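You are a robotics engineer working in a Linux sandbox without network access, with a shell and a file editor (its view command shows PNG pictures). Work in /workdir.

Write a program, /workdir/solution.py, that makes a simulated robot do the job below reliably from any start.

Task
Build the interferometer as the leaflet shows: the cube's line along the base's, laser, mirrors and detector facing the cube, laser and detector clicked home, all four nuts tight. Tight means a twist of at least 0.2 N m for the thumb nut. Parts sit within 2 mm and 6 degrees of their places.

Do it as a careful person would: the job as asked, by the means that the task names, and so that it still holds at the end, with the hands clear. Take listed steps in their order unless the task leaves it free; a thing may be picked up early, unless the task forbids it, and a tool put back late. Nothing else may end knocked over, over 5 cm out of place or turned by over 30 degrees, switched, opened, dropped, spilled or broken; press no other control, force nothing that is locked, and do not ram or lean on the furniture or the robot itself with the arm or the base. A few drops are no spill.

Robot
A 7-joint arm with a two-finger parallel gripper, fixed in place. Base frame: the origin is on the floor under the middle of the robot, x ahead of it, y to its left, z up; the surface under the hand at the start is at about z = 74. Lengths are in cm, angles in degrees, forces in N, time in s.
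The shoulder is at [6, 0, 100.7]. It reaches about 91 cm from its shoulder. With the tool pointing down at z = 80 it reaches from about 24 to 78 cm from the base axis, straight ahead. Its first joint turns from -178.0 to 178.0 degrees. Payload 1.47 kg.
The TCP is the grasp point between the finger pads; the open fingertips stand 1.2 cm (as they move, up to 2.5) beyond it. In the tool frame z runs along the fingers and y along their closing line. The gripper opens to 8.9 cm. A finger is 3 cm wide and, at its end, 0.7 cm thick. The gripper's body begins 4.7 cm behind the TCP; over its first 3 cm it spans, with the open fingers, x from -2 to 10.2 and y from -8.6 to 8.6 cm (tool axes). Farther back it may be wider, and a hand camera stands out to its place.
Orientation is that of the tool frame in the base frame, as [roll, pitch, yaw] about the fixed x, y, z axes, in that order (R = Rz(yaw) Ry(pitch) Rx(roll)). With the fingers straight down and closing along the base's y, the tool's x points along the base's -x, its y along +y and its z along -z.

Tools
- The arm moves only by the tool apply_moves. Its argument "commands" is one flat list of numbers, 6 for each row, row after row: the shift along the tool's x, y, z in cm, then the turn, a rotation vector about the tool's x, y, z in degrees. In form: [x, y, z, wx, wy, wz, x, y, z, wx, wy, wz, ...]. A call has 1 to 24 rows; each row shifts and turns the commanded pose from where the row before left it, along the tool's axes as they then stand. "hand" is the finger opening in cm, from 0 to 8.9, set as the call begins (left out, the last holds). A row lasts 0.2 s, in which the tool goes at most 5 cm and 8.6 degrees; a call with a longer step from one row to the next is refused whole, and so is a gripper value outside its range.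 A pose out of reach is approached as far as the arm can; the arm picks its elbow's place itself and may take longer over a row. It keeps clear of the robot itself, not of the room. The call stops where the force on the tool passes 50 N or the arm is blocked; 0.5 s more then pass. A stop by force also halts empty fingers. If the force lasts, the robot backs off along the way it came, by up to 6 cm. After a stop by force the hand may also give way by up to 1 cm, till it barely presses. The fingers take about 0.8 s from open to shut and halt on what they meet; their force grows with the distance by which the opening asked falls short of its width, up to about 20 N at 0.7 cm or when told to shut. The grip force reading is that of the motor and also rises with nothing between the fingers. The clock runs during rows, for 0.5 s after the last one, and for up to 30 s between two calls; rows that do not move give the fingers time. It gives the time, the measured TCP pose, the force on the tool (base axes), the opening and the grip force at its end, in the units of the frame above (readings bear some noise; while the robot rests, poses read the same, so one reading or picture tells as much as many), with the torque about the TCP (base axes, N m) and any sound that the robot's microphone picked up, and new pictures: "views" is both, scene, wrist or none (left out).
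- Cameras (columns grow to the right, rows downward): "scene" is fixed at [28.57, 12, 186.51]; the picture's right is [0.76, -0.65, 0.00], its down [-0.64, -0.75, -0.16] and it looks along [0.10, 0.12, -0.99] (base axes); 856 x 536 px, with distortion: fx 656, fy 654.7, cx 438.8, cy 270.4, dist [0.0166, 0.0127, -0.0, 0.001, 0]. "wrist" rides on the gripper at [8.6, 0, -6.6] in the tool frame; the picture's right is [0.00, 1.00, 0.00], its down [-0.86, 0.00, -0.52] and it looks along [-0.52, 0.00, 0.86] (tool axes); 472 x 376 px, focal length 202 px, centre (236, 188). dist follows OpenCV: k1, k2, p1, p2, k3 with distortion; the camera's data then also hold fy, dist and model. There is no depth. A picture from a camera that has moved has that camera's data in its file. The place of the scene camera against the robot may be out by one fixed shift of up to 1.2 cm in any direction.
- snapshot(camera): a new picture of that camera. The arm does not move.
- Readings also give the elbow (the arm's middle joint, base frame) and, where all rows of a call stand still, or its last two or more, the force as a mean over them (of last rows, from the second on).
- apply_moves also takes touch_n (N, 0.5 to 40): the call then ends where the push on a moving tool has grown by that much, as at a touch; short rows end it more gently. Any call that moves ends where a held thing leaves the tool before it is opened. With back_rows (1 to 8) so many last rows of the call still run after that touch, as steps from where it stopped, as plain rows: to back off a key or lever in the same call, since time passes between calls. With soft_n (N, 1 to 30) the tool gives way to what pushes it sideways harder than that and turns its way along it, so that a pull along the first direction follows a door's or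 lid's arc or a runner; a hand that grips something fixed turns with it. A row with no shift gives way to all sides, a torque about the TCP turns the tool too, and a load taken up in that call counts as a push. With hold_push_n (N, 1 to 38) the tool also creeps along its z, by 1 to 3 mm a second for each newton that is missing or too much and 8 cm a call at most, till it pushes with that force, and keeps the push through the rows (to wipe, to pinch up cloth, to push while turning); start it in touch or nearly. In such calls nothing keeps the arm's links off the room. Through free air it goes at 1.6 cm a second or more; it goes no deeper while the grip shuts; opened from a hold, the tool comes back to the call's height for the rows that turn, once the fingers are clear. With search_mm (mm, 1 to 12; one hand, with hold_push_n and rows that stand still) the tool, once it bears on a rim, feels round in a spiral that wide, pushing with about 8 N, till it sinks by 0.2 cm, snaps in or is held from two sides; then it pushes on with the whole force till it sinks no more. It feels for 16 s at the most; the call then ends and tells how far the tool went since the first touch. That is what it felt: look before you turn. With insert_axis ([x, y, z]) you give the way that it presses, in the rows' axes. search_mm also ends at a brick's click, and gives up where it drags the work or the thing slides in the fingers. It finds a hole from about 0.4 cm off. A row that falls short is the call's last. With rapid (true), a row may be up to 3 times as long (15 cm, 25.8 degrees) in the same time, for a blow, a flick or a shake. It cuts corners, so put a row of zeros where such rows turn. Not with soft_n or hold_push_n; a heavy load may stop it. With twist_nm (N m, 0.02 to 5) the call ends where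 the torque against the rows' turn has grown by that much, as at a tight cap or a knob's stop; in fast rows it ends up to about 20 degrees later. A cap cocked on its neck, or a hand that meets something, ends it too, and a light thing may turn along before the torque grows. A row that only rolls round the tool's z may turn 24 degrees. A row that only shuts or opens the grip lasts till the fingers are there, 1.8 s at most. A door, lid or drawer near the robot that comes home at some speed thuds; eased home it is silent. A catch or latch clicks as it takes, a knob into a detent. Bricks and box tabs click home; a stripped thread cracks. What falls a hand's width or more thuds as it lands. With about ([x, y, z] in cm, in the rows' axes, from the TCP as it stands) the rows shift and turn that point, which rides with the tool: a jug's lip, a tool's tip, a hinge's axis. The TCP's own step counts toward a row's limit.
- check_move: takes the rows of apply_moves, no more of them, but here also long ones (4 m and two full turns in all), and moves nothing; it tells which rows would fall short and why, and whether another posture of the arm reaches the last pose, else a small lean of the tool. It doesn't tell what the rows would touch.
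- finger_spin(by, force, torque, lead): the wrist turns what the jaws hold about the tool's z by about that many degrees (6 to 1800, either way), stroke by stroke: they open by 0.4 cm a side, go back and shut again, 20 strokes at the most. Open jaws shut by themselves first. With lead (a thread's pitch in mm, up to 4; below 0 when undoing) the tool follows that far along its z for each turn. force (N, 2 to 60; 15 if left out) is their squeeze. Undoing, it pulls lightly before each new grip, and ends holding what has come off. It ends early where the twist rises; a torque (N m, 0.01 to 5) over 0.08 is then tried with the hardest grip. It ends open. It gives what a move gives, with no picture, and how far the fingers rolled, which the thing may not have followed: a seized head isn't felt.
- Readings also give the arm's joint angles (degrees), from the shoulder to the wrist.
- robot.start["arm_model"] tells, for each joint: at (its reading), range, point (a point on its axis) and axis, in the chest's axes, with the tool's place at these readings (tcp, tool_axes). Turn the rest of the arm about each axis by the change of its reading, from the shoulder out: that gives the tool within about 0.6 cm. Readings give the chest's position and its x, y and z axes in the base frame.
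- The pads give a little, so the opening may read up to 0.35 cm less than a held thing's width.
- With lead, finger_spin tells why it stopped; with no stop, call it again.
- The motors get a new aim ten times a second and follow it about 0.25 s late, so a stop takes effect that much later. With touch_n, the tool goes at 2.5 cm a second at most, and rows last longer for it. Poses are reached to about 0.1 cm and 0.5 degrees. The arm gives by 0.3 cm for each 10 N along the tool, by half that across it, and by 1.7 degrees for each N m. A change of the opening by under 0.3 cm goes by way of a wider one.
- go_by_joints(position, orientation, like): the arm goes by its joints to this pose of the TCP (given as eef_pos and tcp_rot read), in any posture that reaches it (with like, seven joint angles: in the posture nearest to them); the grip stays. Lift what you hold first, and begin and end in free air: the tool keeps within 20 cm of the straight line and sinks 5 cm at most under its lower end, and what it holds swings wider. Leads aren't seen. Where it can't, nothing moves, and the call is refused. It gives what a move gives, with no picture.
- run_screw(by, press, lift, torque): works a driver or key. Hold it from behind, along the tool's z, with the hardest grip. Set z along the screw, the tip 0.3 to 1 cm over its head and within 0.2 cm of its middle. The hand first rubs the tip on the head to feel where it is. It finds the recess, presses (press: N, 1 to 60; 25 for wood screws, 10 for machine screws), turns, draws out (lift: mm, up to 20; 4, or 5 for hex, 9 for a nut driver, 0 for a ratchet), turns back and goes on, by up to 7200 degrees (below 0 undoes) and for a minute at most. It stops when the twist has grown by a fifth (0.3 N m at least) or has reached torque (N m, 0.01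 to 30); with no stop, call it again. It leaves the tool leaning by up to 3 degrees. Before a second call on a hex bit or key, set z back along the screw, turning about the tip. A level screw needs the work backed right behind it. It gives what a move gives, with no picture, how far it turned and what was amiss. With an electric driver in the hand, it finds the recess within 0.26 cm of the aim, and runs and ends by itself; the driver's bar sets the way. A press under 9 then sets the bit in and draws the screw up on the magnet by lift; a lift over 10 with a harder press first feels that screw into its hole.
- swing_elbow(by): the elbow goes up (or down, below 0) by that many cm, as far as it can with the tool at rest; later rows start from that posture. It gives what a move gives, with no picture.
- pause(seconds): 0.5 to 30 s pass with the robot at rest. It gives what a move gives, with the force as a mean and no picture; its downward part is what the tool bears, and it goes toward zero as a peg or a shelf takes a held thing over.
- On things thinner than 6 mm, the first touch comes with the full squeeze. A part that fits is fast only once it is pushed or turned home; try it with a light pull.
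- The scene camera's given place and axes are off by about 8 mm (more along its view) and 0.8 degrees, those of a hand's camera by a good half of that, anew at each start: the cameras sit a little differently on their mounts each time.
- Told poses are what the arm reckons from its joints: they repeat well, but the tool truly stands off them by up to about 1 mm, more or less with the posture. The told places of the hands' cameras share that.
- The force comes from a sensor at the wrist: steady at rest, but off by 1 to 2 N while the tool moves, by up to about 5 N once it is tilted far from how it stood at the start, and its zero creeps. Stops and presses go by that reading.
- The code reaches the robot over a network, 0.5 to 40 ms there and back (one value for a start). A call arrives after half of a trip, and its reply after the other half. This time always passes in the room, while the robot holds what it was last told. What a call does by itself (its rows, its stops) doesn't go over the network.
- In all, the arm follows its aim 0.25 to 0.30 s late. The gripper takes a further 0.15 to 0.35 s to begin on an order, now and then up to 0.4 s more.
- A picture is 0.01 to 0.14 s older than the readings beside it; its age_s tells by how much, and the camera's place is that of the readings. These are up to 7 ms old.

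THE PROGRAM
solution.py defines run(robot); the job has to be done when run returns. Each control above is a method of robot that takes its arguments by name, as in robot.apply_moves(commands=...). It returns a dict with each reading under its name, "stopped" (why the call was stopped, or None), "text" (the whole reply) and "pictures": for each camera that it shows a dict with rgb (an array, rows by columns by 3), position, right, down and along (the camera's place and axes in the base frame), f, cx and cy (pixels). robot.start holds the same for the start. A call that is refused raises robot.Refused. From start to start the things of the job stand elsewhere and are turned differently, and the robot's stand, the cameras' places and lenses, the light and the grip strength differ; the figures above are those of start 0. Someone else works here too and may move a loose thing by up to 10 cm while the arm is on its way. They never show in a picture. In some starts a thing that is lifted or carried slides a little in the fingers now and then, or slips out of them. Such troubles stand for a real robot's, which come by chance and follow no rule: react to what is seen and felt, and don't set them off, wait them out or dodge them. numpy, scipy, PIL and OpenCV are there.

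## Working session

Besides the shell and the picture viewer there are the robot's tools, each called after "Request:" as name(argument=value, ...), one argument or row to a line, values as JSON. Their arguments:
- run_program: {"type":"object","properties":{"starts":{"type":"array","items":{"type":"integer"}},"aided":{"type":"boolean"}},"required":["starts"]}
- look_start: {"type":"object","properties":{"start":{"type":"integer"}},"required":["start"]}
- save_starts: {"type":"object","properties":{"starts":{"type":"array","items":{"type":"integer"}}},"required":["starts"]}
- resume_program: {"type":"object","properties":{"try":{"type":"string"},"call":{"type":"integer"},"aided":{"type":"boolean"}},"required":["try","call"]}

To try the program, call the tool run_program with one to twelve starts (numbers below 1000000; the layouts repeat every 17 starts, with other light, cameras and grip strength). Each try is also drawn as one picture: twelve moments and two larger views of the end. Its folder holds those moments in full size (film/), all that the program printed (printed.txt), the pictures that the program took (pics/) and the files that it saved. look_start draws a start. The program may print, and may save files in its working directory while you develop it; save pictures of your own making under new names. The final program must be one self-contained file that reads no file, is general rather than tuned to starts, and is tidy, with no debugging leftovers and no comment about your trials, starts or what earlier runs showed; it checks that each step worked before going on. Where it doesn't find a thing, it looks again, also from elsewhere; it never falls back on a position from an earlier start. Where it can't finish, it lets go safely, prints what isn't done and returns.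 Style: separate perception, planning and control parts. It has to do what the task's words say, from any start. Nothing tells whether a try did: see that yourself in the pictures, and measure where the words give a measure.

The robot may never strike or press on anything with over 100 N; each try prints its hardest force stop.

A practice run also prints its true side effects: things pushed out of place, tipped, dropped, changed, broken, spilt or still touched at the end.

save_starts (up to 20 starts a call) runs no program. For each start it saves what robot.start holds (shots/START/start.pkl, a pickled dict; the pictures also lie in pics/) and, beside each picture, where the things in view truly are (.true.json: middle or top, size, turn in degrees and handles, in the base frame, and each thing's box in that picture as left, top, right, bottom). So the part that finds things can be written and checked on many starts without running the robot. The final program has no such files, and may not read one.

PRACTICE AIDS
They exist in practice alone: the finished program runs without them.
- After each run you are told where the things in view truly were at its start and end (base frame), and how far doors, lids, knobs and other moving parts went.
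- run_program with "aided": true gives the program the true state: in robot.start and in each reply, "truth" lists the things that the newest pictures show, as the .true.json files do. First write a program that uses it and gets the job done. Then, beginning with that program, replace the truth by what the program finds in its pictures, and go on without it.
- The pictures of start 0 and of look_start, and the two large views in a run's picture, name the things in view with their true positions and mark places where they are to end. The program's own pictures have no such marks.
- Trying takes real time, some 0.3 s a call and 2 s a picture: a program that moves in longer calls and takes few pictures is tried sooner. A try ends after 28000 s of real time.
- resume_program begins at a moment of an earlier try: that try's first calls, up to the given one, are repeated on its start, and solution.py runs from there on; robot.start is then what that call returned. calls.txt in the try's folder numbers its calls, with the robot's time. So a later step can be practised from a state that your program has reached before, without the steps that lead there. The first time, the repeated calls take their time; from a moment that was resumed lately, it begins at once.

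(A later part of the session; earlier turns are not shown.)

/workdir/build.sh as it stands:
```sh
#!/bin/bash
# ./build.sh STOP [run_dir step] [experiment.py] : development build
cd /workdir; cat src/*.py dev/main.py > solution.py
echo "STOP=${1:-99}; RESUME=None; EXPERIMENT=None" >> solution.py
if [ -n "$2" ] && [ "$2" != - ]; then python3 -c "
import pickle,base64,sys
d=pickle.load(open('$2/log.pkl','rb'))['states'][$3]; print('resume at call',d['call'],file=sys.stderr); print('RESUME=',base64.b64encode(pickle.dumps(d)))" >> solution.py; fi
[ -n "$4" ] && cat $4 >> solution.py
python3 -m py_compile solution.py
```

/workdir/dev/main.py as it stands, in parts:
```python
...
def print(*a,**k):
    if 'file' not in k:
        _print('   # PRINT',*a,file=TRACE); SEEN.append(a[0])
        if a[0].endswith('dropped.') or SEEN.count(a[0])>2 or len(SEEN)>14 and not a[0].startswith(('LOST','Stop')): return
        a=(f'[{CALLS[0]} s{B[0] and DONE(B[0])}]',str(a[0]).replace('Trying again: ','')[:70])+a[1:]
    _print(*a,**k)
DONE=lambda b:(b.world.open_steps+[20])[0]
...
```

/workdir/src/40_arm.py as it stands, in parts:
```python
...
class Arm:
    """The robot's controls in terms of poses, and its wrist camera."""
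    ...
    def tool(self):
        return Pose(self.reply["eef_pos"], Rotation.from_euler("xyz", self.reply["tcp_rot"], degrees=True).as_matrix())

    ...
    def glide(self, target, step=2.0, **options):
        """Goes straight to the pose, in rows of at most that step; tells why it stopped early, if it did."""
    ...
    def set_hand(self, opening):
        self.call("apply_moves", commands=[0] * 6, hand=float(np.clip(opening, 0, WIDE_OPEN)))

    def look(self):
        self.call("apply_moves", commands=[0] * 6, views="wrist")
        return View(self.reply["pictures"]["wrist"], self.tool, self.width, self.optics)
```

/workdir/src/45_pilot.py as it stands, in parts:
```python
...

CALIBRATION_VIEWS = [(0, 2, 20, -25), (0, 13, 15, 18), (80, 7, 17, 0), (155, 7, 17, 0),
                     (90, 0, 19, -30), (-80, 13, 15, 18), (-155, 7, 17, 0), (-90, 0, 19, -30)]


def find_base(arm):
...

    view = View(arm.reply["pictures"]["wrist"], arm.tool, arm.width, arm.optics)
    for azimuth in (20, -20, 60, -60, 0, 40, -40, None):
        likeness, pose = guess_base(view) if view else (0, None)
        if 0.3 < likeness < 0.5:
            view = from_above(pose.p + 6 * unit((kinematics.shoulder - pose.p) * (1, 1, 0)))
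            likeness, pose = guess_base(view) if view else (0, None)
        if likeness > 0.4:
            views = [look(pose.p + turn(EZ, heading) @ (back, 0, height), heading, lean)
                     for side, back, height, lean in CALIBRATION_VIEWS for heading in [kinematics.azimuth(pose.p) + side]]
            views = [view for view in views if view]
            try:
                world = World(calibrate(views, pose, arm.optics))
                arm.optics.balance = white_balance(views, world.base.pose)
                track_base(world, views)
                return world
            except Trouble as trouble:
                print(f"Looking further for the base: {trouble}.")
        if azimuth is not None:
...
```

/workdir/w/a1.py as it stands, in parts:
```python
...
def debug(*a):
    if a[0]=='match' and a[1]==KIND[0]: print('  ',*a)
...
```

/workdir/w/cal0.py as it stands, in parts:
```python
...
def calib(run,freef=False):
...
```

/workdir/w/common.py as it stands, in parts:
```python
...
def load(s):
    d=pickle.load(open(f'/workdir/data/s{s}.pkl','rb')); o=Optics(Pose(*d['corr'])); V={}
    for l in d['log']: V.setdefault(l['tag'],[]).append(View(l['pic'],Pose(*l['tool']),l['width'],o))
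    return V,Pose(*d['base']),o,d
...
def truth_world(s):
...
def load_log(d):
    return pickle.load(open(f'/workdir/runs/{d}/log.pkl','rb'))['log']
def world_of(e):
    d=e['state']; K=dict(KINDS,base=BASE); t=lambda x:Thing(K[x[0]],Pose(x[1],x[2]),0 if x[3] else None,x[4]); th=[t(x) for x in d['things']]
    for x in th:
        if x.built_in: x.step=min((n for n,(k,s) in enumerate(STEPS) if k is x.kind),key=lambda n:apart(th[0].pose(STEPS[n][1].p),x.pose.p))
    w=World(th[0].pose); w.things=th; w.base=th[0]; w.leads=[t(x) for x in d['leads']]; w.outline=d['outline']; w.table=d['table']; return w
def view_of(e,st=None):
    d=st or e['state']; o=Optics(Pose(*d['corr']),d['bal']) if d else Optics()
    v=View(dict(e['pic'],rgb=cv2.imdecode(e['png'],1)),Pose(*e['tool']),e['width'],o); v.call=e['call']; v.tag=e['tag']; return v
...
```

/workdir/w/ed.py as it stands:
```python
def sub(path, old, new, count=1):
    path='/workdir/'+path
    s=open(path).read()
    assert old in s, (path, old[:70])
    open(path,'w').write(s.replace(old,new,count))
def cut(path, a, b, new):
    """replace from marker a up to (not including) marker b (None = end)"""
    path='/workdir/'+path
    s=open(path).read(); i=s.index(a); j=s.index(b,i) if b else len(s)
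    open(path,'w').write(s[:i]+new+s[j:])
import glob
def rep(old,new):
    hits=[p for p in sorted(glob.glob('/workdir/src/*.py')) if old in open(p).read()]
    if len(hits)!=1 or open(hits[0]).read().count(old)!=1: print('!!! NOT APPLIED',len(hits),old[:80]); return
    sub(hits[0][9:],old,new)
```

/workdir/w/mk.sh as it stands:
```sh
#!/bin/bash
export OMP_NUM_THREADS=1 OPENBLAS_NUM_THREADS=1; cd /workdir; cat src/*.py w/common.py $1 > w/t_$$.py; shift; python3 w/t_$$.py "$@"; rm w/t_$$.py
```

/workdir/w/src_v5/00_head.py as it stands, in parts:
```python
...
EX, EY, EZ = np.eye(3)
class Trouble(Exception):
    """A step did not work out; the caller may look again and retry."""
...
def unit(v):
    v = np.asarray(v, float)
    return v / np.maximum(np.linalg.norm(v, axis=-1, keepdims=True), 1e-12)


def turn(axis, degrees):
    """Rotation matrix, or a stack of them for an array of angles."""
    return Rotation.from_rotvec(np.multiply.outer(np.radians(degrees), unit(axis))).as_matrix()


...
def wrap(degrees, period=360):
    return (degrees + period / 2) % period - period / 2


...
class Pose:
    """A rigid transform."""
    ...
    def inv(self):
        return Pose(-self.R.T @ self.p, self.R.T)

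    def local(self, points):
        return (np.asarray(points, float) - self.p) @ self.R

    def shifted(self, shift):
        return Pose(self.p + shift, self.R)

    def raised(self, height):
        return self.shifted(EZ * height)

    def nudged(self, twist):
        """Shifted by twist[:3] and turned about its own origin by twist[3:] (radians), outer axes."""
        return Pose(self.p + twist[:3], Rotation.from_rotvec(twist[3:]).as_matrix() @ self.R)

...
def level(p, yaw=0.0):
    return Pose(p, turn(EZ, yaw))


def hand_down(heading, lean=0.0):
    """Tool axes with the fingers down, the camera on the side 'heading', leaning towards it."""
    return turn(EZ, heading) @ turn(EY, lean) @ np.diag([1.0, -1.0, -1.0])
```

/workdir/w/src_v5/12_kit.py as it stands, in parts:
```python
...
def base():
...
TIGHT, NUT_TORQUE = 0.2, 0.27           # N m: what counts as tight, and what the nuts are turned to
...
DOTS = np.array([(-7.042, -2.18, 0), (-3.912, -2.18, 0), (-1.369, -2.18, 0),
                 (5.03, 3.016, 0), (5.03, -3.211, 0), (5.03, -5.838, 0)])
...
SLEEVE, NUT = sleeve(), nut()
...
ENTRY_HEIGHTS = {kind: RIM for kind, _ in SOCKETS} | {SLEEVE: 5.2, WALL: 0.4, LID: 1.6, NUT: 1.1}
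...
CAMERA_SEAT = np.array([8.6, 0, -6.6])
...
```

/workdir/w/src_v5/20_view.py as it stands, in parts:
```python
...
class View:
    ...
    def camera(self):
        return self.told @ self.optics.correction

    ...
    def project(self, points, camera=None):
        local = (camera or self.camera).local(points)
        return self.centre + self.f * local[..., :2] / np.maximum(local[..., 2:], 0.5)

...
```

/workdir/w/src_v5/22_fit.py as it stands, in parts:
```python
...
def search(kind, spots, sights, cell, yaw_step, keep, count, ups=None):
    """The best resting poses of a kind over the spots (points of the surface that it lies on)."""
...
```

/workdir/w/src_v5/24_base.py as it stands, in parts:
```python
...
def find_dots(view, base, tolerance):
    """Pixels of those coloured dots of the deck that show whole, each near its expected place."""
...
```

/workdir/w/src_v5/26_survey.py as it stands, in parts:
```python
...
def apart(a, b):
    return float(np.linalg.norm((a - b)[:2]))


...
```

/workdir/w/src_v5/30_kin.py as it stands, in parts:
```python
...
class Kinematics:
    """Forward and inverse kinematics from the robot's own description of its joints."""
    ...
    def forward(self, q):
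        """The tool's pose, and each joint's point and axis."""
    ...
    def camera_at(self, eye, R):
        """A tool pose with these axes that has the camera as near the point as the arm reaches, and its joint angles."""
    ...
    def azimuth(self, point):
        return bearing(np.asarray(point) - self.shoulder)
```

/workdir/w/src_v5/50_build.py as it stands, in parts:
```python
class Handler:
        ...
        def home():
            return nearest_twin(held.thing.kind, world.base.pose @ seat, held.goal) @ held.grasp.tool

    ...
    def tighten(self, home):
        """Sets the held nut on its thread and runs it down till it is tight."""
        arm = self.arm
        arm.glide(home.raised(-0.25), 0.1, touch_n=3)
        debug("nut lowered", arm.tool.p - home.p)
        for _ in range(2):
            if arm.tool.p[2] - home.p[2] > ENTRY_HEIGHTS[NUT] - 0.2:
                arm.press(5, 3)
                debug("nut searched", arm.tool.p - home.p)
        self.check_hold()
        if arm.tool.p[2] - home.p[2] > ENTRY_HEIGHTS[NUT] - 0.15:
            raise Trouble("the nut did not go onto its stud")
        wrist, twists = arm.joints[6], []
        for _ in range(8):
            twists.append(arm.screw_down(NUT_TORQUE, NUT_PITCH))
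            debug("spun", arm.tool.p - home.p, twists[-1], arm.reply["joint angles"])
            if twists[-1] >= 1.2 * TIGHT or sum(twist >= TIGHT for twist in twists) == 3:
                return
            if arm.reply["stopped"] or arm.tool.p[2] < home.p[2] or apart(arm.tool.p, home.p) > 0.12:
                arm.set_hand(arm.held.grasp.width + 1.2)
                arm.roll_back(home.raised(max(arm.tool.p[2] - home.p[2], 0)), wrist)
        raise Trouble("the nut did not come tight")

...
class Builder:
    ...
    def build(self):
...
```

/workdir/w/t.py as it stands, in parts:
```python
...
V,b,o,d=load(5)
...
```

```bash
cd /workdir && cat > w/a3.py <<'E'
import glob,os
C={}
for d in sorted(glob.glob('runs/01[89]_start*')+glob.glob('runs/02[0-9]_start*')):
    r=os.path.basename(d)
    try: L=load_log(r)
    except Exception as ex: continue
    cal=[e for e in L if not e['state']]; S=[e for e in L if e['state']]
    if not S: continue
    st=S[0]['state']; W=world_of(S[0]); b=W.base.pose; ty=min((-45,-90),key=lambda y:abs(wrap(b.yaw-y)))
    C[r]=dict(cal=cal,survey=[e for e in S if 'survey' in e['tag']][:11],state=st)
    W2=world_of(S[-1])
    print(r,int(r.split('start')[1])%17,len(cal),b.p.round(2),'dyaw %.2f end %.2f'%(wrap(b.yaw-ty),wrap(W2.base.pose.yaw-ty)),'corr',st['corr'][0].round(2),Rotation.from_matrix(st['corr'][1]).as_rotvec(degrees=True).round(2))
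pickle.dump(C,open('data/calib.pkl','wb'))
E
w/mk.sh w/a3.py; sed -n 1,110p src/20_view.py
```

```text
018_start34 0 8 [50.51 29.35 75.73] dyaw -0.09 end -0.14 corr [ 0.22 -0.    0.36] [-0.34  0.19  0.2 ]
018_start35 1 8 [54.11 32.79 75.74] dyaw -0.40 end -0.60 corr [-0.01 -0.05  0.17] [-0.71 -0.24  0.06]
018_start36 2 8 [40.01 40.06 75.78] dyaw 0.60 end 0.68 corr [-0.22 -0.47 -0.01] [-0.74  0.65  0.02]
018_start39 5 8 [47.   32.77 75.82] dyaw 0.13 end 0.55 corr [-0.02  0.5   0.18] [-0.34  0.19 -0.75]
018_start42 8 8 [ 46.46 -10.04  75.77] dyaw 0.02 end 0.09 corr [ 0.1  -0.61  0.64] [-0.58  0.64 -0.25]
018_start43 9 8 [50.53 22.33 75.79] dyaw -0.17 end -0.36 corr [-0.24 -0.76 -0.63] [ 0.35  0.6  -0.33]
018_start44 10 8 [43.51 36.4  75.81] dyaw -0.01 end 0.06 corr [-0.1   0.05  0.04] [-0.4   0.3  -0.52]
018_start45 11 8 [54.1  32.88 75.74] dyaw -0.06 end -0.27 corr [0.55 0.25 0.66] [ 0.17 -0.05 -0.12]
018_start46 12 8 [46.99 32.95 75.73] dyaw 0.17 end 0.17 corr [0.46 0.42 0.11] [-0.05  0.04  0.16]
018_start47 13 8 [43.53 29.41 75.76] dyaw 0.20 end 0.13 corr [0.25 0.48 0.41] [ 0.33  0.2  -0.04]
018_start48 14 8 [39.94 32.93 75.77] dyaw -0.26 end -0.23 corr [ 0.2   0.19 -0.35] [-0.11  0.14  0.08]
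018_start57 6 8 [56.55 -0.06 75.75] dyaw -0.01 end -0.11 corr [ 0.13 -0.2   0.26] [-0.52  0.04  0.14]
019_start100 15 8 [39.99 32.86 75.8 ] dyaw -0.15 end -0.19 corr [ 0.57  0.03 -0.45] [ 0.27  0.42 -0.14]
019_start101 16 9 [47.04 32.86 75.79] dyaw 0.01 end 0.06 corr [0.35 0.39 0.17] [ 0.02  0.17 -0.25]
019_start103 1 8 [54.03 32.94 75.76] dyaw -0.27 end -0.60 corr [ 0.02  0.06 -0.46] [-0.4   0.04  0.06]
019_start105 3 8 [ 46.46 -10.05  75.77] dyaw 0.16 end 0.17 corr [-0.04 -0.18 -0.28] [-0.05  0.99 -0.67]
019_start107 5 8 [47.06 32.84 75.74] dyaw -0.19 end -0.31 corr [-0.13  0.13  0.67] [ 0.51 -0.23 -0.23]
019_start109 7 8 [54.08 39.96 75.78] dyaw 0.04 end 0.09 corr [0.54 0.19 0.38] [-0.04  0.11  0.3 ]
019_start112 10 8 [43.48 36.45 75.78] dyaw -0.29 end -0.33 corr [-0.05  0.43  0.86] [0.49 0.06 0.47]
019_start113 11 9 [54.07 32.86 75.82] dyaw -0.61 end -0.94 corr [-0.16  0.02  0.98] [0.42 0.03 0.44]
019_start115 13 8 [43.44 29.34 75.73] dyaw -0.06 end -0.35 corr [-0.54 -0.52 -0.48] [-0.07  0.27 -0.02]
019_start116 14 8 [39.98 32.89 75.77] dyaw 0.18 end 0.27 corr [-0.23  0.14  0.87] [-0.36 -0.04 -0.46]
020_start119 0 9 [50.55 29.33 75.78] dyaw 0.09 end 0.11 corr [ 0.1  -0.43 -0.25] [ 0.03 -0.27 -0.09]
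020_start120 1 9 [54.02 32.97 75.76] dyaw -0.58 end -0.45 corr [-0.17  0.39 -0.44] [-0.16 -0.19  0.66]
020_start121 2 9 [39.96 39.9  75.78] dyaw 0.35 end 0.44 corr [-0.16  0.48  0.41] [ 0.63  0.37 -0.74]
020_start122 3 8 [ 46.49 -10.1   75.77] dyaw -0.14 end -0.41 corr [ 0.27  0.42 -0.31] [0.   0.03 0.3 ]
020_start123 4 9 [61.53  0.   75.77] dyaw 0.47 end 0.54 corr [-0.05  0.3  -0.26] [-0.13  0.32 -0.15]
020_start125 6 8 [56.51 -0.02 75.79] dyaw 0.57 end 0.75 corr [-0.35  0.59  0.01] [-0.15  0.12 -0.21]
020_start128 9 9 [50.57 22.22 75.73] dyaw 0.27 end 0.29 corr [-0.2  -0.07  0.68] [-0.1   0.49 -0.71]
020_start131 12 8 [46.97 32.87 75.76] dyaw 0.23 end 0.25 corr [ 0.19  0.09 -1.82] [-0.09 -0.45 -0.7 ]
020_start135 16 8 [47.03 32.88 75.8 ] dyaw 0.48 end 0.51 corr [-0.28  0.03 -0.01] [-0.01  0.62 -0.42]
021_start127 8 8 [ 46.41 -10.02  75.77] dyaw 0.05 end 0.48 corr [ 0.22 -0.28 -1.64] [0.27 0.2  0.17]
021_start136 0 9 [50.53 29.37 75.79] dyaw -0.29 end -0.34 corr [ 0.25 -0.05  0.69] [-0.33  0.1   0.52]
021_start138 2 9 [39.98 39.98 75.77] dyaw -0.06 end -0.03 corr [ 0.1  -0.18 -0.37] [-0.19  0.06 -0.2 ]
021_start140 4 8 [61.48  0.05 75.84] dyaw -0.26 end -0.23 corr [0.03 0.14 0.59] [-0.33  0.44  0.64]
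021_start143 7 8 [54.04 39.99 75.74] dyaw 0.07 end 0.04 corr [ 0.03 -0.83  0.38] [-0.41  0.07 -0.17]
021_start146 10 8 [43.44 36.5  75.82] dyaw 0.14 end 0.17 corr [0.3  0.07 0.01] [ 0.51  0.78 -0.6 ]
021_start147 11 8 [53.88 32.91 75.69] dyaw -0.14 end -0.14 corr [ 0.05  0.02 -0.01] [-0.75 -0.24 -0.09]
021_start148 12 9 [47.   32.94 75.75] dyaw 0.36 end 0.43 corr [-0.13 -0.2   0.18] [-0.62 -0.16 -0.9 ]
021_start150 14 8 [39.92 32.87 75.77] dyaw 0.23 end 0.31 corr [-0.5  -0.55 -0.88] [0.03 0.43 0.38]
021_start151 15 8 [39.98 32.91 75.77] dyaw 0.03 end 0.07 corr [-0.38  0.37  0.65] [ 0.17 -0.22 -0.6 ]
021_start152 16 8 [47.06 32.91 75.79] dyaw 0.49 end 1.80 corr [-0.42 -0.01  0.22] [-0.02  0.07 -0.65]
022_start200 13 8 [43.5  29.35 75.76] dyaw 0.06 end 0.05 corr [-0.14 -0.1  -0.02] [0.36 0.23 0.39]
022_start201 14 8 [39.97 32.83 75.84] dyaw -0.11 end -0.07 corr [-0.22 -0.18  0.49] [-0.38  0.31  0.1 ]
022_start202 15 8 [39.95 32.84 75.77] dyaw -1.44 end -1.66 corr [ 0.39 -0.3   0.63] [-0.16 -0.06  1.12]
022_start203 16 8 [47.03 32.85 75.77] dyaw -0.18 end -0.26 corr [ 0.04 -0.21 -0.66] [-0.73 -0.09  0.56]
022_start204 0 8 [50.59 29.28 75.71] dyaw -0.09 end -0.39 corr [-0.23 -0.03 -0.06] [-0.39 -0.04 -0.09]
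022_start205 1 8 [54.15 32.89 75.77] dyaw 0.30 end 0.38 corr [-0.39  0.09 -0.12] [-0.06  0.18 -0.35]
022_start206 2 9 [39.92 39.94 75.76] dyaw 0.10 end 0.01 corr [ 0.33 -0.04 -0.27] [-0.28 -0.13  0.3 ]
022_start207 3 8 [ 46.51 -10.06  75.74] dyaw 0.38 end 0.43 corr [ 0.25  0.05 -1.5 ] [-0.48 -0.13  0.29]
022_start208 4 8 [61.47 -0.04 75.75] dyaw -0.17 end -0.09 corr [-0.31  0.2  -0.08] [-0.38 -0.11 -0.19]
022_start209 5 8 [47.03 32.88 75.77] dyaw -0.40 end -0.70 corr [ 0.33 -0.12  0.98] [-0.33  0.03  0.12]
022_start210 6 8 [56.52  0.02 75.79] dyaw -0.01 end -0.06 corr [ 0.2   0.05 -0.12] [-0.06  0.14  0.07]
022_start211 7 8 [54.05 39.91 75.77] dyaw -0.01 end -0.09 corr [ 0.33 -0.13 -0.04] [ 0.36  0.13 -0.08]


# ======================================================================================
# Perception
# ======================================================================================

def log_colour(rgb):
    """Brightness and hue (three numbers that sum to zero) on a log scale."""
    logs = np.log(np.asarray(rgb, np.float32) + 20)
    brightness = logs.mean(-1, keepdims=True)
    return brightness[..., 0], logs - brightness


def likelihood_table(levels=64):
    """Log-likelihood of every colour (axes red, green, blue, flattened) for each material, in the
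    shade and in the light."""
    scale = (np.arange(levels) + 0.5) * 256 / levels
    brightness, hue = log_colour(np.stack(np.meshgrid(scale, scale, scale, indexing="ij"), -1).reshape(-1, 3))
    grain = 1.8 / np.exp(brightness)

    def density(stray, colours):
        ramp, tints = log_colour(colours)
        spread = np.hypot(stray, grain)
        off_hue = sum((hue[:, k] - np.interp(brightness, ramp, tints[:, k])) ** 2 for k in range(3)) / spread ** 2
        beyond = (brightness - np.clip(brightness, ramp[0], ramp[-1])) / 0.13
        return 0.27 / spread ** 2 / (ramp[-1] - ramp[0] + 0.3) * (1 + off_hue / 5) ** -3.5 * np.exp(-beyond ** 2 / 2)

    table = np.zeros((len(MATERIALS), 2, levels ** 3), np.float32)
    for k, (name, entry) in enumerate(MATERIALS.items()):
        if entry:
            stray, side, top = entry
            bounces = [(1, (1, 1, 1))] if name in SURROUNDINGS else BOUNCES
            shade = sum(share * density(stray, np.multiply(side, gain)) for share, gain in bounces)
            light = density(stray, top)
            table[k] = np.log([shade + 0.08 * light + 0.05, light + 0.08 * shade + 0.05])
    return table


LIKELIHOOD = likelihood_table()
ANY_LIGHT = LIKELIHOOD.max(1) - 0.3
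ANY_LIGHT[MATERIAL["board"]] = (LIKELIHOOD[MATERIAL["board"]] - [[1.8], [0.3]]).max(0)      # it has little shade


@dataclass
class Optics:
    """What the robot learns about its wrist camera: its true seat and its colour cast."""
    correction: Pose = field(default_factory=Pose)
    balance: np.ndarray = field(default_factory=lambda: np.ones(3))


class View:
    """One picture of the wrist camera, with the tool's pose and opening at that moment."""

    def __init__(self, picture, tool, width, optics):
        self.rgb = np.ascontiguousarray(picture["rgb"])
        axes = np.array([picture["right"], picture["down"], picture["along"]], float).T
        self.told = Pose(picture["position"], Rotation.from_matrix(axes).as_matrix())
        self.f, self.centre = picture["f"], np.array([picture["cx"], picture["cy"]], float)
        self.tool, self.width, self.optics = tool, width, optics
        self.size = self.rgb.shape[1::-1]

    @property
    def camera(self):
        return self.told @ self.optics.correction

    @cached_property
    def tone(self):
        """The picture without its colour cast, exposed so that the bench top has a set brightness."""
        rgb = self.rgb * self.optics.balance.astype(np.float32)
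        red, green, blue = rgb[::4, ::4].reshape(-1, 3).T + 1
        bench = (green > 1.2 * red) & (green < 1.6 * red) & (np.abs(blue / green - 1) < 0.08) & (green > 45)
        return rgb * float(np.clip(115 / np.median(green[bench]), 0.75, 1.35) if bench.mean() > 0.05 else 1)

    @cached_property
    def codes(self):
        """Each pixel's column in the likelihood table."""
        levels = np.clip(self.tone / 4, 0, 63).astype(np.int32)
        return (levels[..., 0] * 64 + levels[..., 1]) * 64 + levels[..., 2]

    def project(self, points, camera=None):
        local = (camera or self.camera).local(points)
        return self.centre + self.f * local[..., :2] / np.maximum(local[..., 2:], 0.5)

    def rays(self):
        """Every pixel's ray, of unit depth."""
        u, v = np.meshgrid(*[(np.arange(n) - c) / self.f for n, c in zip(self.size, self.centre)])
        return np.dstack([u, v, np.ones_like(u)]) @ self.camera.R.T

    def sample(self, image, points, outside=0):
        uv = self.project(points).astype(np.float32)
        return cv2.remap(image, uv[..., 0], uv[..., 1], cv2.INTER_LINEAR, borderValue=outside)

    def cast(self, solids):
        """Depth and material, pixel by pixel, of the nearest of the solids."""
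        camera, rays = self.camera, self.rays()
        depth, material = np.full(rays.shape[:2], np.inf), np.full(rays.shape[:2], MATERIAL["any"])
        for solid in solids:
            corners = solid.corners
            if camera.local(corners)[:, 2].max() < 0.5:
                continue
            pixels = self.project(corners)
            (u0, v0), (u1, v1) = np.clip([pixels.min(0), pixels.max(0) + 2], 0, self.size).astype(int)
            if u1 > u0 and v1 > v0:
                entry, window = solid.entry(camera.p, rays[v0:v1, u0:u1]), np.s_[v0:v1, u0:u1]
                material[window][entry < depth[window]] = MATERIAL[solid.material]
                depth[window] = np.minimum(depth[window], entry)
        return depth, material

    @cached_property
    def hand_depth(self):
```

```bash
cd /workdir && cat > w/a3.py <<'E'
C=pickle.load(open('data/calib.pkl','rb')); D={}
for r,c in C.items():
    st=c['state']; V=[view_of(e,st) for e in c['cal']]; S=[view_of(e,st) for e in c['survey']]; W=world_of(dict(state=st)); b=W.base.pose
    pk=lambda v:dict(told=(v.told.p,v.told.R),f=v.f,c=v.centre,tool=(v.tool.p,v.tool.R),dots=find_dots(v,b,0.6))
    D[r]=dict(cal=[pk(v) for v in V],survey=[pk(v) for v in S],base=(b.p,b.yaw),corr=st['corr'])
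    if r.endswith(('202','200','113')):
        print(r,len(DOTS))
        for v,d in zip(V+S,D[r]['cal']+D[r]['survey']):
            if d['dots']:
                res=v.project(b(DOTS[list(d['dots'])]))-list(d['dots'].values()); print('  ',v.call,b.local(v.camera.p).round(0),len(res),res.mean(0).round(2),'rms %.2f'%np.sqrt((res**2).mean()))
pickle.dump(D,open('data/calibdots.pkl','wb'))
E
w/mk.sh w/a3.py
```

```text
019_start113 6
   2 [12. -7. 35.] 6 [0.5  0.93] rms 0.75
   4 [-0.  2. 19.] 6 [-0.   -0.06] rms 0.17
   6 [ 2. 12. 14.] 6 [0.28 0.02] rms 0.24
   8 [-6.  2. 16.] 6 [-0.16  0.2 ] rms 0.27
   10 [-4. -5. 16.] 6 [-0.05  0.2 ] rms 0.24
   12 [-0.  0. 18.] 6 [-0.17 -0.04] rms 0.19
   14 [12.  0. 14.] 5 [ 0.2  -0.37] rms 0.35
   16 [ 2. -6. 16.] 6 [-0.22  0.03] rms 0.24
   18 [-0.  0. 18.] 6 [ 0.25 -0.03] rms 0.27
   23 [ 42. -12.  24.] 1 [3.32 1.85] rms 2.69
   25 [ 24. -12.  24.] 5 [1.47 1.88] rms 1.70
   27 [25. 10. 24.] 2 [2.06 0.76] rms 1.55
   30 [  6. -12.  24.] 6 [-0.34  0.88] rms 0.68
   32 [-0. 10. 24.] 6 [ 0.74 -0.3 ] rms 0.60
   34 [-12. -12.  24.] 6 [-0.79 -1.1 ] rms 0.98
   36 [-25.  10.  24.] 2 [ 1.17 -1.71] rms 1.47
   38 [-30. -12.  24.] 1 [ 0.19 -2.51] rms 1.78
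022_start200 6
   2 [ 1.  2. 20.] 6 [0.09 0.13] rms 0.17
   4 [ 2. 13. 15.] 5 [-0.02 -0.04] rms 0.23
   6 [-6.  2. 17.] 6 [-0.06  0.06] rms 0.16
   8 [-3. -6. 17.] 6 [0.02 0.11] rms 0.19
   10 [ 0. -0. 19.] 6 [-0.01 -0.01] rms 0.12
   12 [14.  1. 15.] 5 [ 0.31 -0.19] rms 0.32
   14 [ 3. -7. 17.] 6 [-0.23  0.02] rms 0.22
   16 [ 1.  0. 19.] 6 [-0.01 -0.13] rms 0.16
   21 [ 42. -12.  25.] 1 [ 0.03 -0.67] rms 0.48
   23 [ 24. -12.  25.] 6 [ 0.1  -0.15] rms 0.21
   25 [25. 10. 25.] 2 [ 0.43 -0.41] rms 0.42
   28 [  6. -12.  25.] 6 [0.4  0.11] rms 0.32
   30 [-0. 10. 25.] 6 [0. 0.] rms 0.14
   33 [-12. -12.  25.] 6 [-0.43  0.45] rms 0.46
   36 [-25.  10.  25.] 1 [-0.91 -0.02] rms 0.64
   38 [-30. -12.  25.] 3 [-1.06  0.29] rms 0.78
022_start202 6
   2 [ 0.  2. 19.] 6 [ 0.14 -0.14] rms 0.20
   4 [ 0. 13. 14.] 5 [0.37 0.11] rms 0.38
   6 [-7.  1. 16.] 6 [0.05 0.04] rms 0.15
   8 [-3. -6. 16.] 6 [-0.35  0.02] rms 0.31
   10 [-0.  0. 18.] 6 [-0.07  0.15] rms 0.21
   12 [13.  2. 14.] 5 [0.42 0.03] rms 0.36
   14 [ 3. -7. 16.] 6 [-0.27 -0.11] rms 0.27
   16 [ 0. -1. 18.] 6 [-0.04  0.13] rms 0.20
   23 [ 24. -12.  24.] 4 [1.81 5.55] rms 4.13
   25 [25. 10. 24.] 1 [4.36 3.02] rms 3.75
   28 [  6. -12.  24.] 6 [-2.09  2.15] rms 2.12
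   31 [ 0. 10. 24.] 6 [1.97 0.02] rms 1.40
   33 [-12. -12.  24.] 6 [-1.93 -2.97] rms 2.51
   36 [-25.  10.  24.] 1 [ 3.2  -3.75] rms 3.48
   38 [-30. -12.  24.] 3 [ 1.52 -6.32] rms 4.60
```

```bash
cd /workdir && cat > w/a3.py <<'E'
D=pickle.load(open('data/calibdots.pkl','rb'))
def fit(seen,d,prior=0,wt=None):
    def misses(x):
        seat,pose=Pose().nudged(x[:6]),level(x[6:9],x[9]); out=[]
        for k,v in enumerate(seen):
            l=(Pose(*v['told'])@seat).local(pose(DOTS[list(v['dots'])])); out.append((wt[k] if wt else 1)*(v['c']+v['f']*l[:,:2]/l[:,2:]-list(v['dots'].values())).ravel())
        return np.concatenate(out+[x[:3]/3])
    g=np.r_[d['corr'][0],Rotation.from_matrix(d['corr'][1]).as_rotvec(),d['base'][0],d['base'][1]]
    f=least_squares(misses,least_squares(misses,g,loss='soft_l1').x,loss='cauchy',f_scale=0.4); return f.x,np.median(abs(f.fun))
R={}
for r,d in D.items():
    ty=min((-45,-90),key=lambda y:abs(wrap(d['base'][1]-y))); cal=[v for v in d['cal'][-8:] if v['dots']]; b=level(*d['base'])
    sv=[v for v in d['survey'] if v['dots']]
    for name,seen in (('cal',cal),('all',cal+sv),('4+',cal+[v for v in sv if len(v['dots'])>=4])):
        x,m=fit(seen,d); R.setdefault(name,[]).append((wrap(x[9]-ty),m,x[8],*np.degrees(x[3:6])))
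for k,v in R.items(): v=np.array(v); print(k,'yaw mean %.2f sd %.2f max %.2f'%(v[:,0].mean(),v[:,0].std(),abs(v[:,0]).max()),'med %.2f max %.2f'%(np.median(v[:,1]),v[:,1].max()),'z %.3f sd %.3f'%(v[:,2].mean(),v[:,2].std()),v[:,3:].std(0))
E
w/mk.sh w/a3.py
```

```text
cal yaw mean -0.10 sd 0.33 max 1.54 med 0.11 max 0.15 z 75.770 sd 0.029 [0.35 0.29 0.42]
all yaw mean -0.14 sd 0.05 max 0.23 med 0.14 max 0.22 z 75.793 sd 0.028 [0.34 0.27 0.34]
4+ yaw mean -0.13 sd 0.05 max 0.24 med 0.13 max 0.20 z 75.782 sd 0.030 [0.35 0.26 0.33]
```

```bash
cd /workdir && sed -i "s/for name,seen in (('cal',cal).*/near=lambda L:[v for v in sv if any(np.linalg.norm(b.local(v['told'][0])[:2]-q)<4 for q in L)]\n    for name,seen in (('two',cal+near([(24,-12),(-12,-12)])),('three',cal+near([(24,-12),(-12,-12),(6,-12)])),('one',cal+near([(24,-12)]))):/" w/a3.py && w/mk.sh w/a3.py; grep -n "def camera_at" -A14 src/30_kin.py
```

```text
two yaw mean -0.13 sd 0.06 max 0.23 med 0.12 max 0.20 z 75.775 sd 0.029 [0.34 0.26 0.33]
three yaw mean -0.13 sd 0.06 max 0.25 med 0.13 max 0.22 z 75.776 sd 0.029 [0.34 0.26 0.33]
one yaw mean -0.11 sd 0.07 max 0.26 med 0.12 max 0.17 z 75.769 sd 0.029 [0.35 0.26 0.32]
80:    def camera_at(self, eye, R):
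81-        """A tool pose with these axes that has the camera as near the point as the arm reaches, and its joint angles."""
82-        for shift in range(0, 24, 2):
83-            tool = Pose(eye + shift * self.handier(eye) - R @ CAMERA_SEAT, R)
84-            q = self.posture(tool)
85-            if q is not None:
86-                return tool, q
87-        return None, None
88-
89-    def azimuth(self, point):
90-        return bearing(np.asarray(point) - self.shoulder)
```

```bash
cd /workdir && python3 - <<'E'
import glob,re,numpy as np
E={}; NL=[]; NS=[]
for f in sorted(glob.glob('runs/01[89]_start*/trace.txt')+glob.glob('runs/02*_start*/trace.txt')):
    if '202' in f: continue
    st=0; tag=''
    for l in open(f):
        if l[0].isdigit(): tag=l.split()[2]
        m=re.search(r'==== step (\d+)',l)
        if m: st=int(m[1])
        m=re.search(r'# base \[(.*)\] (\S+) e(\S+)',l)
        if m: E.setdefault(('grip' if 'grip' in tag else 'look', 'nut' if st>15 else 'lid' if st==15 else 'wall' if st==14 else 'sleeve' if st>9 else 'part'),[]).append((float(m[3]),np.hypot(*np.array(m[1].split(),float)[:2]),abs(float(m[2]))))
        m=re.search(r'# nut (lowered|searched) \[(.*)\]',l)
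        if m: (NL if m[1]=='lowered' else NS).append(np.array(m[2].split(),float))
for k,v in sorted(E.items()): v=np.array(v); print(k,len(v),'edges',np.percentile(v[:,0],[0,1,5,50]).round(2),'shift',np.percentile(v[:,1],[50,95,99,100]).round(2),'yaw',np.percentile(v[:,2],[50,95,100]).round(2))
NL=np.array(NL); NS=np.array(NS); print(len(NL),np.histogram(NL[:,2],np.arange(-.3,1.5,.1))[0]); print(len(NS)); print(NS.round(2).tolist())
E
grep -n "ENTRY_HEIGHTS\|HOVER_HEIGHTS" src/12_kit.py
```

```text
('grip', 'lid') 88 edges [0.47 0.48 0.49 0.63] shift [0.02 0.05 0.06 0.06] yaw [0.04 0.14 0.21]
('grip', 'nut') 318 edges [0.37 0.4  0.46 0.63] shift [0.07 0.2  0.27 0.33] yaw [0.06 0.27 0.64]
('grip', 'part') 959 edges [0.4  0.53 0.61 0.73] shift [0.03 0.08 0.12 0.15] yaw [0.03 0.09 0.24]
('grip', 'sleeve') 362 edges [0.47 0.59 0.65 0.75] shift [0.08 0.19 0.22 0.27] yaw [0.08 0.18 0.53]
('grip', 'wall') 86 edges [0.48 0.51 0.6  0.72] shift [0.05 0.11 0.14 0.14] yaw [0.06 0.2  0.28]
('look', 'lid') 99 edges [0.54 0.55 0.61 0.7 ] shift [0.01 0.04 0.06 0.07] yaw [0.03 0.08 0.15]
('look', 'nut') 188 edges [0.42 0.48 0.51 0.64] shift [0.04 0.11 0.14 0.21] yaw [0.08 0.23 0.49]
('look', 'part') 670 edges [0.53 0.57 0.62 0.73] shift [0.02 0.05 0.08 0.11] yaw [0.03 0.13 0.18]
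('look', 'sleeve') 234 edges [0.52 0.55 0.61 0.71] shift [0.04 0.11 0.14 0.25] yaw [0.04 0.12 1.17]
('look', 'wall') 103 edges [0.6  0.61 0.64 0.74] shift [0.03 0.08 0.1  0.11] yaw [0.03 0.13 0.18]
159 [ 0  0  0  0  0  0  0  0 34 77  2  2 20 23  1  0  0]
44
[[-0.08, -0.05, 0.54], [-0.03, -0.1, 0.6], [0.12, -0.07, 0.61], [-0.03, 0.04, 0.57], [0.1, 0.07, 0.68], [-0.06, -0.0, 0.59], [-0.05, -0.12, 0.49], [-0.16, -0.03, 0.6], [-0.1, -0.06, 0.61], [-0.13, -0.08, 0.59], [-0.08, -0.11, 0.56], [0.05, -0.12, 0.63], [-0.05, -0.14, 0.57], [-0.05, -0.12, 0.56], [-0.08, 0.03, 0.56], [0.07, -0.1, 0.61], [-0.07, -0.15, 0.55], [-0.07, 0.04, 0.61], [0.05, 0.04, 0.67], [-0.03, 0.05, 0.56], [0.09, -0.03, 0.54], [-0.05, -0.11, 0.63], [-0.12, -0.09, 0.52], [0.03, -0.12, 0.51], [-0.07, 0.03, 0.57], [0.07, -0.06, 0.58], [-0.1, -0.07, 0.58], [0.0, 0.1, 0.66], [-0.05, -0.02, 0.54], [-0.04, 0.09, 0.58], [-0.15, -0.08, 0.65], [-0.15, 0.05, 0.66], [-0.1, -0.05, 0.55], [-0.1, -0.05, 0.54], [-0.01, -0.06, 0.61], [-0.17, -0.05, 0.65], [-0.1, 0.01, 0.64], [-0.07, -0.0, 0.61], [0.0, -0.03, 0.57], [-0.11, -0.04, 0.55], [-0.01, 0.07, 0.55], [-0.03, 0.08, 0.54], [-0.09, 0.09, 0.58], [-0.06, 0.04, 0.6]]
204:ENTRY_HEIGHTS = {kind: RIM for kind, _ in SOCKETS} | {SLEEVE: 5.2, WALL: 0.4, LID: 1.6, NUT: 1.1}
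205:HOVER_HEIGHTS = {kind: 3.6 for kind, _ in SOCKETS} | {SLEEVE: 6.4, WALL: 6.0, LID: 3.4, NUT: 2.1}
```

```bash
cd /workdir && PYTHONPATH=w python3 - <<'E'
from ed import *
rep('''CALIBRATION_VIEWS = [(0, 2, 20, -25), (0, 13, 15, 18), (80, 7, 17, 0), (155, 7, 17, 0),
                     (90, 0, 19, -30), (-80, 13, 15, 18), (-155, 7, 17, 0), (-90, 0, 19, -30)]
''','''# The side of the base that the camera is on, its place from there (outward, to the left, up), and the tool's lean.
CALIBRATION_VIEWS = [(0, (-9, -19, 25), -25), (0, (-9, 19, 25), -25), (0, (2, 0, 20), -25), (0, (13, 0, 15), 18),
                     (80, (7, 0, 17), 0), (155, (7, 0, 17), 0), (90, (0, 0, 19), -30), (-80, (13, 0, 15), 18),
                     (-155, (7, 0, 17), 0), (-90, (0, 0, 19), -30)]
''')
rep('''            views = [look(pose.p + turn(EZ, heading) @ (back, 0, height), heading, lean)
                     for side, back, height, lean in CALIBRATION_VIEWS for heading in [kinematics.azimuth(pose.p) + side]]
''','''            views = [look(pose.p + turn(EZ, heading) @ place, heading, lean)
                     for side, place, lean in CALIBRATION_VIEWS for heading in [kinematics.azimuth(pose.p) + side]]
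''')
rep('''        if arm.tool.p[2] - home.p[2] > ENTRY_HEIGHTS[NUT] - 0.15:
''','''        if arm.tool.p[2] - home.p[2] > ENTRY_HEIGHTS[NUT] - 0.15 or apart(arm.tool.p, home.p) > 0.55:
''')
rep('''            if twists[-1] >= 1.2 * TIGHT or sum(twist >= TIGHT for twist in twists) == 3:
''','''            if arm.width < arm.held.grasp.width - 0.6:
                arm.glide(arm.tool.raised(3), 0.5)
                raise Trouble("the nut has come off its stud")
            if twists[-1] >= 1.2 * TIGHT or sum(twist >= TIGHT for twist in twists) == 3:
''')
E
cat runs/0{18,19,20,21,22}_start*/trace.txt | grep "screw_down" | grep -v 202 | sed 's/.* w \([0-9.]*\) J4.*/\1/' | sort -n | uniq -c | sort -k2 -n | head -40 | tr '\n' ';'; grep -h "def hand_down" -A6 src/00_head.py
cat > w/a3.py <<'E'
for s in range(17):
    W=truth_world(s); K=Kinematics(load(s)[3]['start']); b=W.base.pose; out=[]
    for side,place,lean in CALIBRATION_VIEWS[:3]:
        h=K.azimuth(b.p)+side; eye=b.p+turn(EZ,h)@place; tool,q=K.camera_at(eye,hand_down(h,lean))
        if not tool: out.append('none'); continue
        V=load(s)[0]['base'][0]; cam=tool@(V.tool.inv()@V.told); uv=V.project(b(DOTS),cam)
        out.append((round(float(np.linalg.norm(tool(CAMERA_SEAT)-eye))),round(tool.p[2]-74),int(((uv>8)&(uv<(464,300))).all(1).sum())))
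    print(s,out)
E
w/mk.sh w/a3.py
```

```text
      2 0.55;     14 1.28;      2 3.59;      3 3.6;      1 3.61;      6 3.63;     11 3.64;      7 3.65;      5 3.67;      4 3.68;      1 3.69;     38 3.71;    112 3.72;     41 3.73;     12 3.74;     84 3.75;     78 3.76;     34 3.77;     12 3.78;      3 3.79;     29 3.8;     20 3.81;      3 3.83;      3 3.84;def hand_down(heading, lean=0.0):
    """Tool axes with the fingers down, the camera on the side 'heading', leaning towards it."""
    return turn(EZ, heading) @ turn(EY, lean) @ np.diag([1.0, -1.0, -1.0])
0 [(0, 17, 6), (0, 17, 6), (0, 12, 6)]
1 [(0, 17, 6), (0, 17, 6), (0, 12, 6)]
2 [(0, 17, 6), (0, 17, 6), (0, 12, 6)]
3 [(0, 17, 6), (0, 17, 6), (0, 12, 6)]
4 [(0, 17, 6), (0, 17, 6), (0, 12, 6)]
5 [(0, 17, 6), (0, 17, 6), (0, 12, 6)]
6 [(0, 17, 6), (0, 17, 6), (0, 12, 6)]
7 [(0, 17, 6), (0, 17, 6), (0, 12, 6)]
8 [(0, 17, 6), (0, 17, 6), (0, 12, 6)]
9 [(0, 17, 6), (0, 17, 6), (0, 12, 6)]
10 [(0, 17, 6), (0, 17, 6), (0, 12, 6)]
11 [(0, 17, 6), (0, 17, 6), (0, 12, 6)]
12 [(0, 17, 6), (0, 17, 6), (0, 12, 6)]
13 [(0, 17, 6), (0, 17, 6), (0, 12, 6)]
14 [(0, 17, 6), (0, 17, 6), (0, 12, 6)]
15 [(0, 17, 6), (0, 17, 6), (0, 12, 6)]
16 [(0, 17, 6), (0, 17, 6), (0, 12, 6)]
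```

```bash
cd /workdir && cat > dev/exp_drop3.py <<'E'

def EXPERIMENT(b):
    rnd=np.random.default_rng(int(abs(b.world.base.pose.p[0]*1e4)))
    plan=set(map(int,rnd.choice(10,3,replace=False)))|{int(rnd.integers(10,14)),int(rnd.integers(16,20))}|({int(rnd.integers(14,16))} if rnd.random()<0.4 else set()); along0=Arm.carry_along
    def along(s,path,end):
        st=DONE(b)
        if s.held and st in plan and (s.held.final or rnd.random()<0.4):
            plan.discard(st); path=np.linspace(path[0],path[-1],30); pts=np.array([s.kinematics.forward(q)[0].p for q in path]); k=int(rnd.integers(3,29))
            along0(s,path[[0,k//2,k]],s.kinematics.forward(path[k])[0]); debug('!drop',s.held.thing.kind.name,b.world.base.pose.local((s.tool@s.held.grasp.tool.inv()).p).round(0))
            way=(pts[-1]-pts[k])*(1,1,0); s.glide(s.tool.shifted(min(8,np.linalg.norm(way))*unit(way)),2.2,hand=min(s.width+2,8.8)); s.set_hand(0); raise Trouble('dropped')
        return along0(s,path,end)
    Arm.carry_along=along; b.build()
E
./build.sh 99 "" "" dev/exp_drop3.py && rm -rf w/src_v6 && cp -r src w/src_v6
```

```text
(no output)
```

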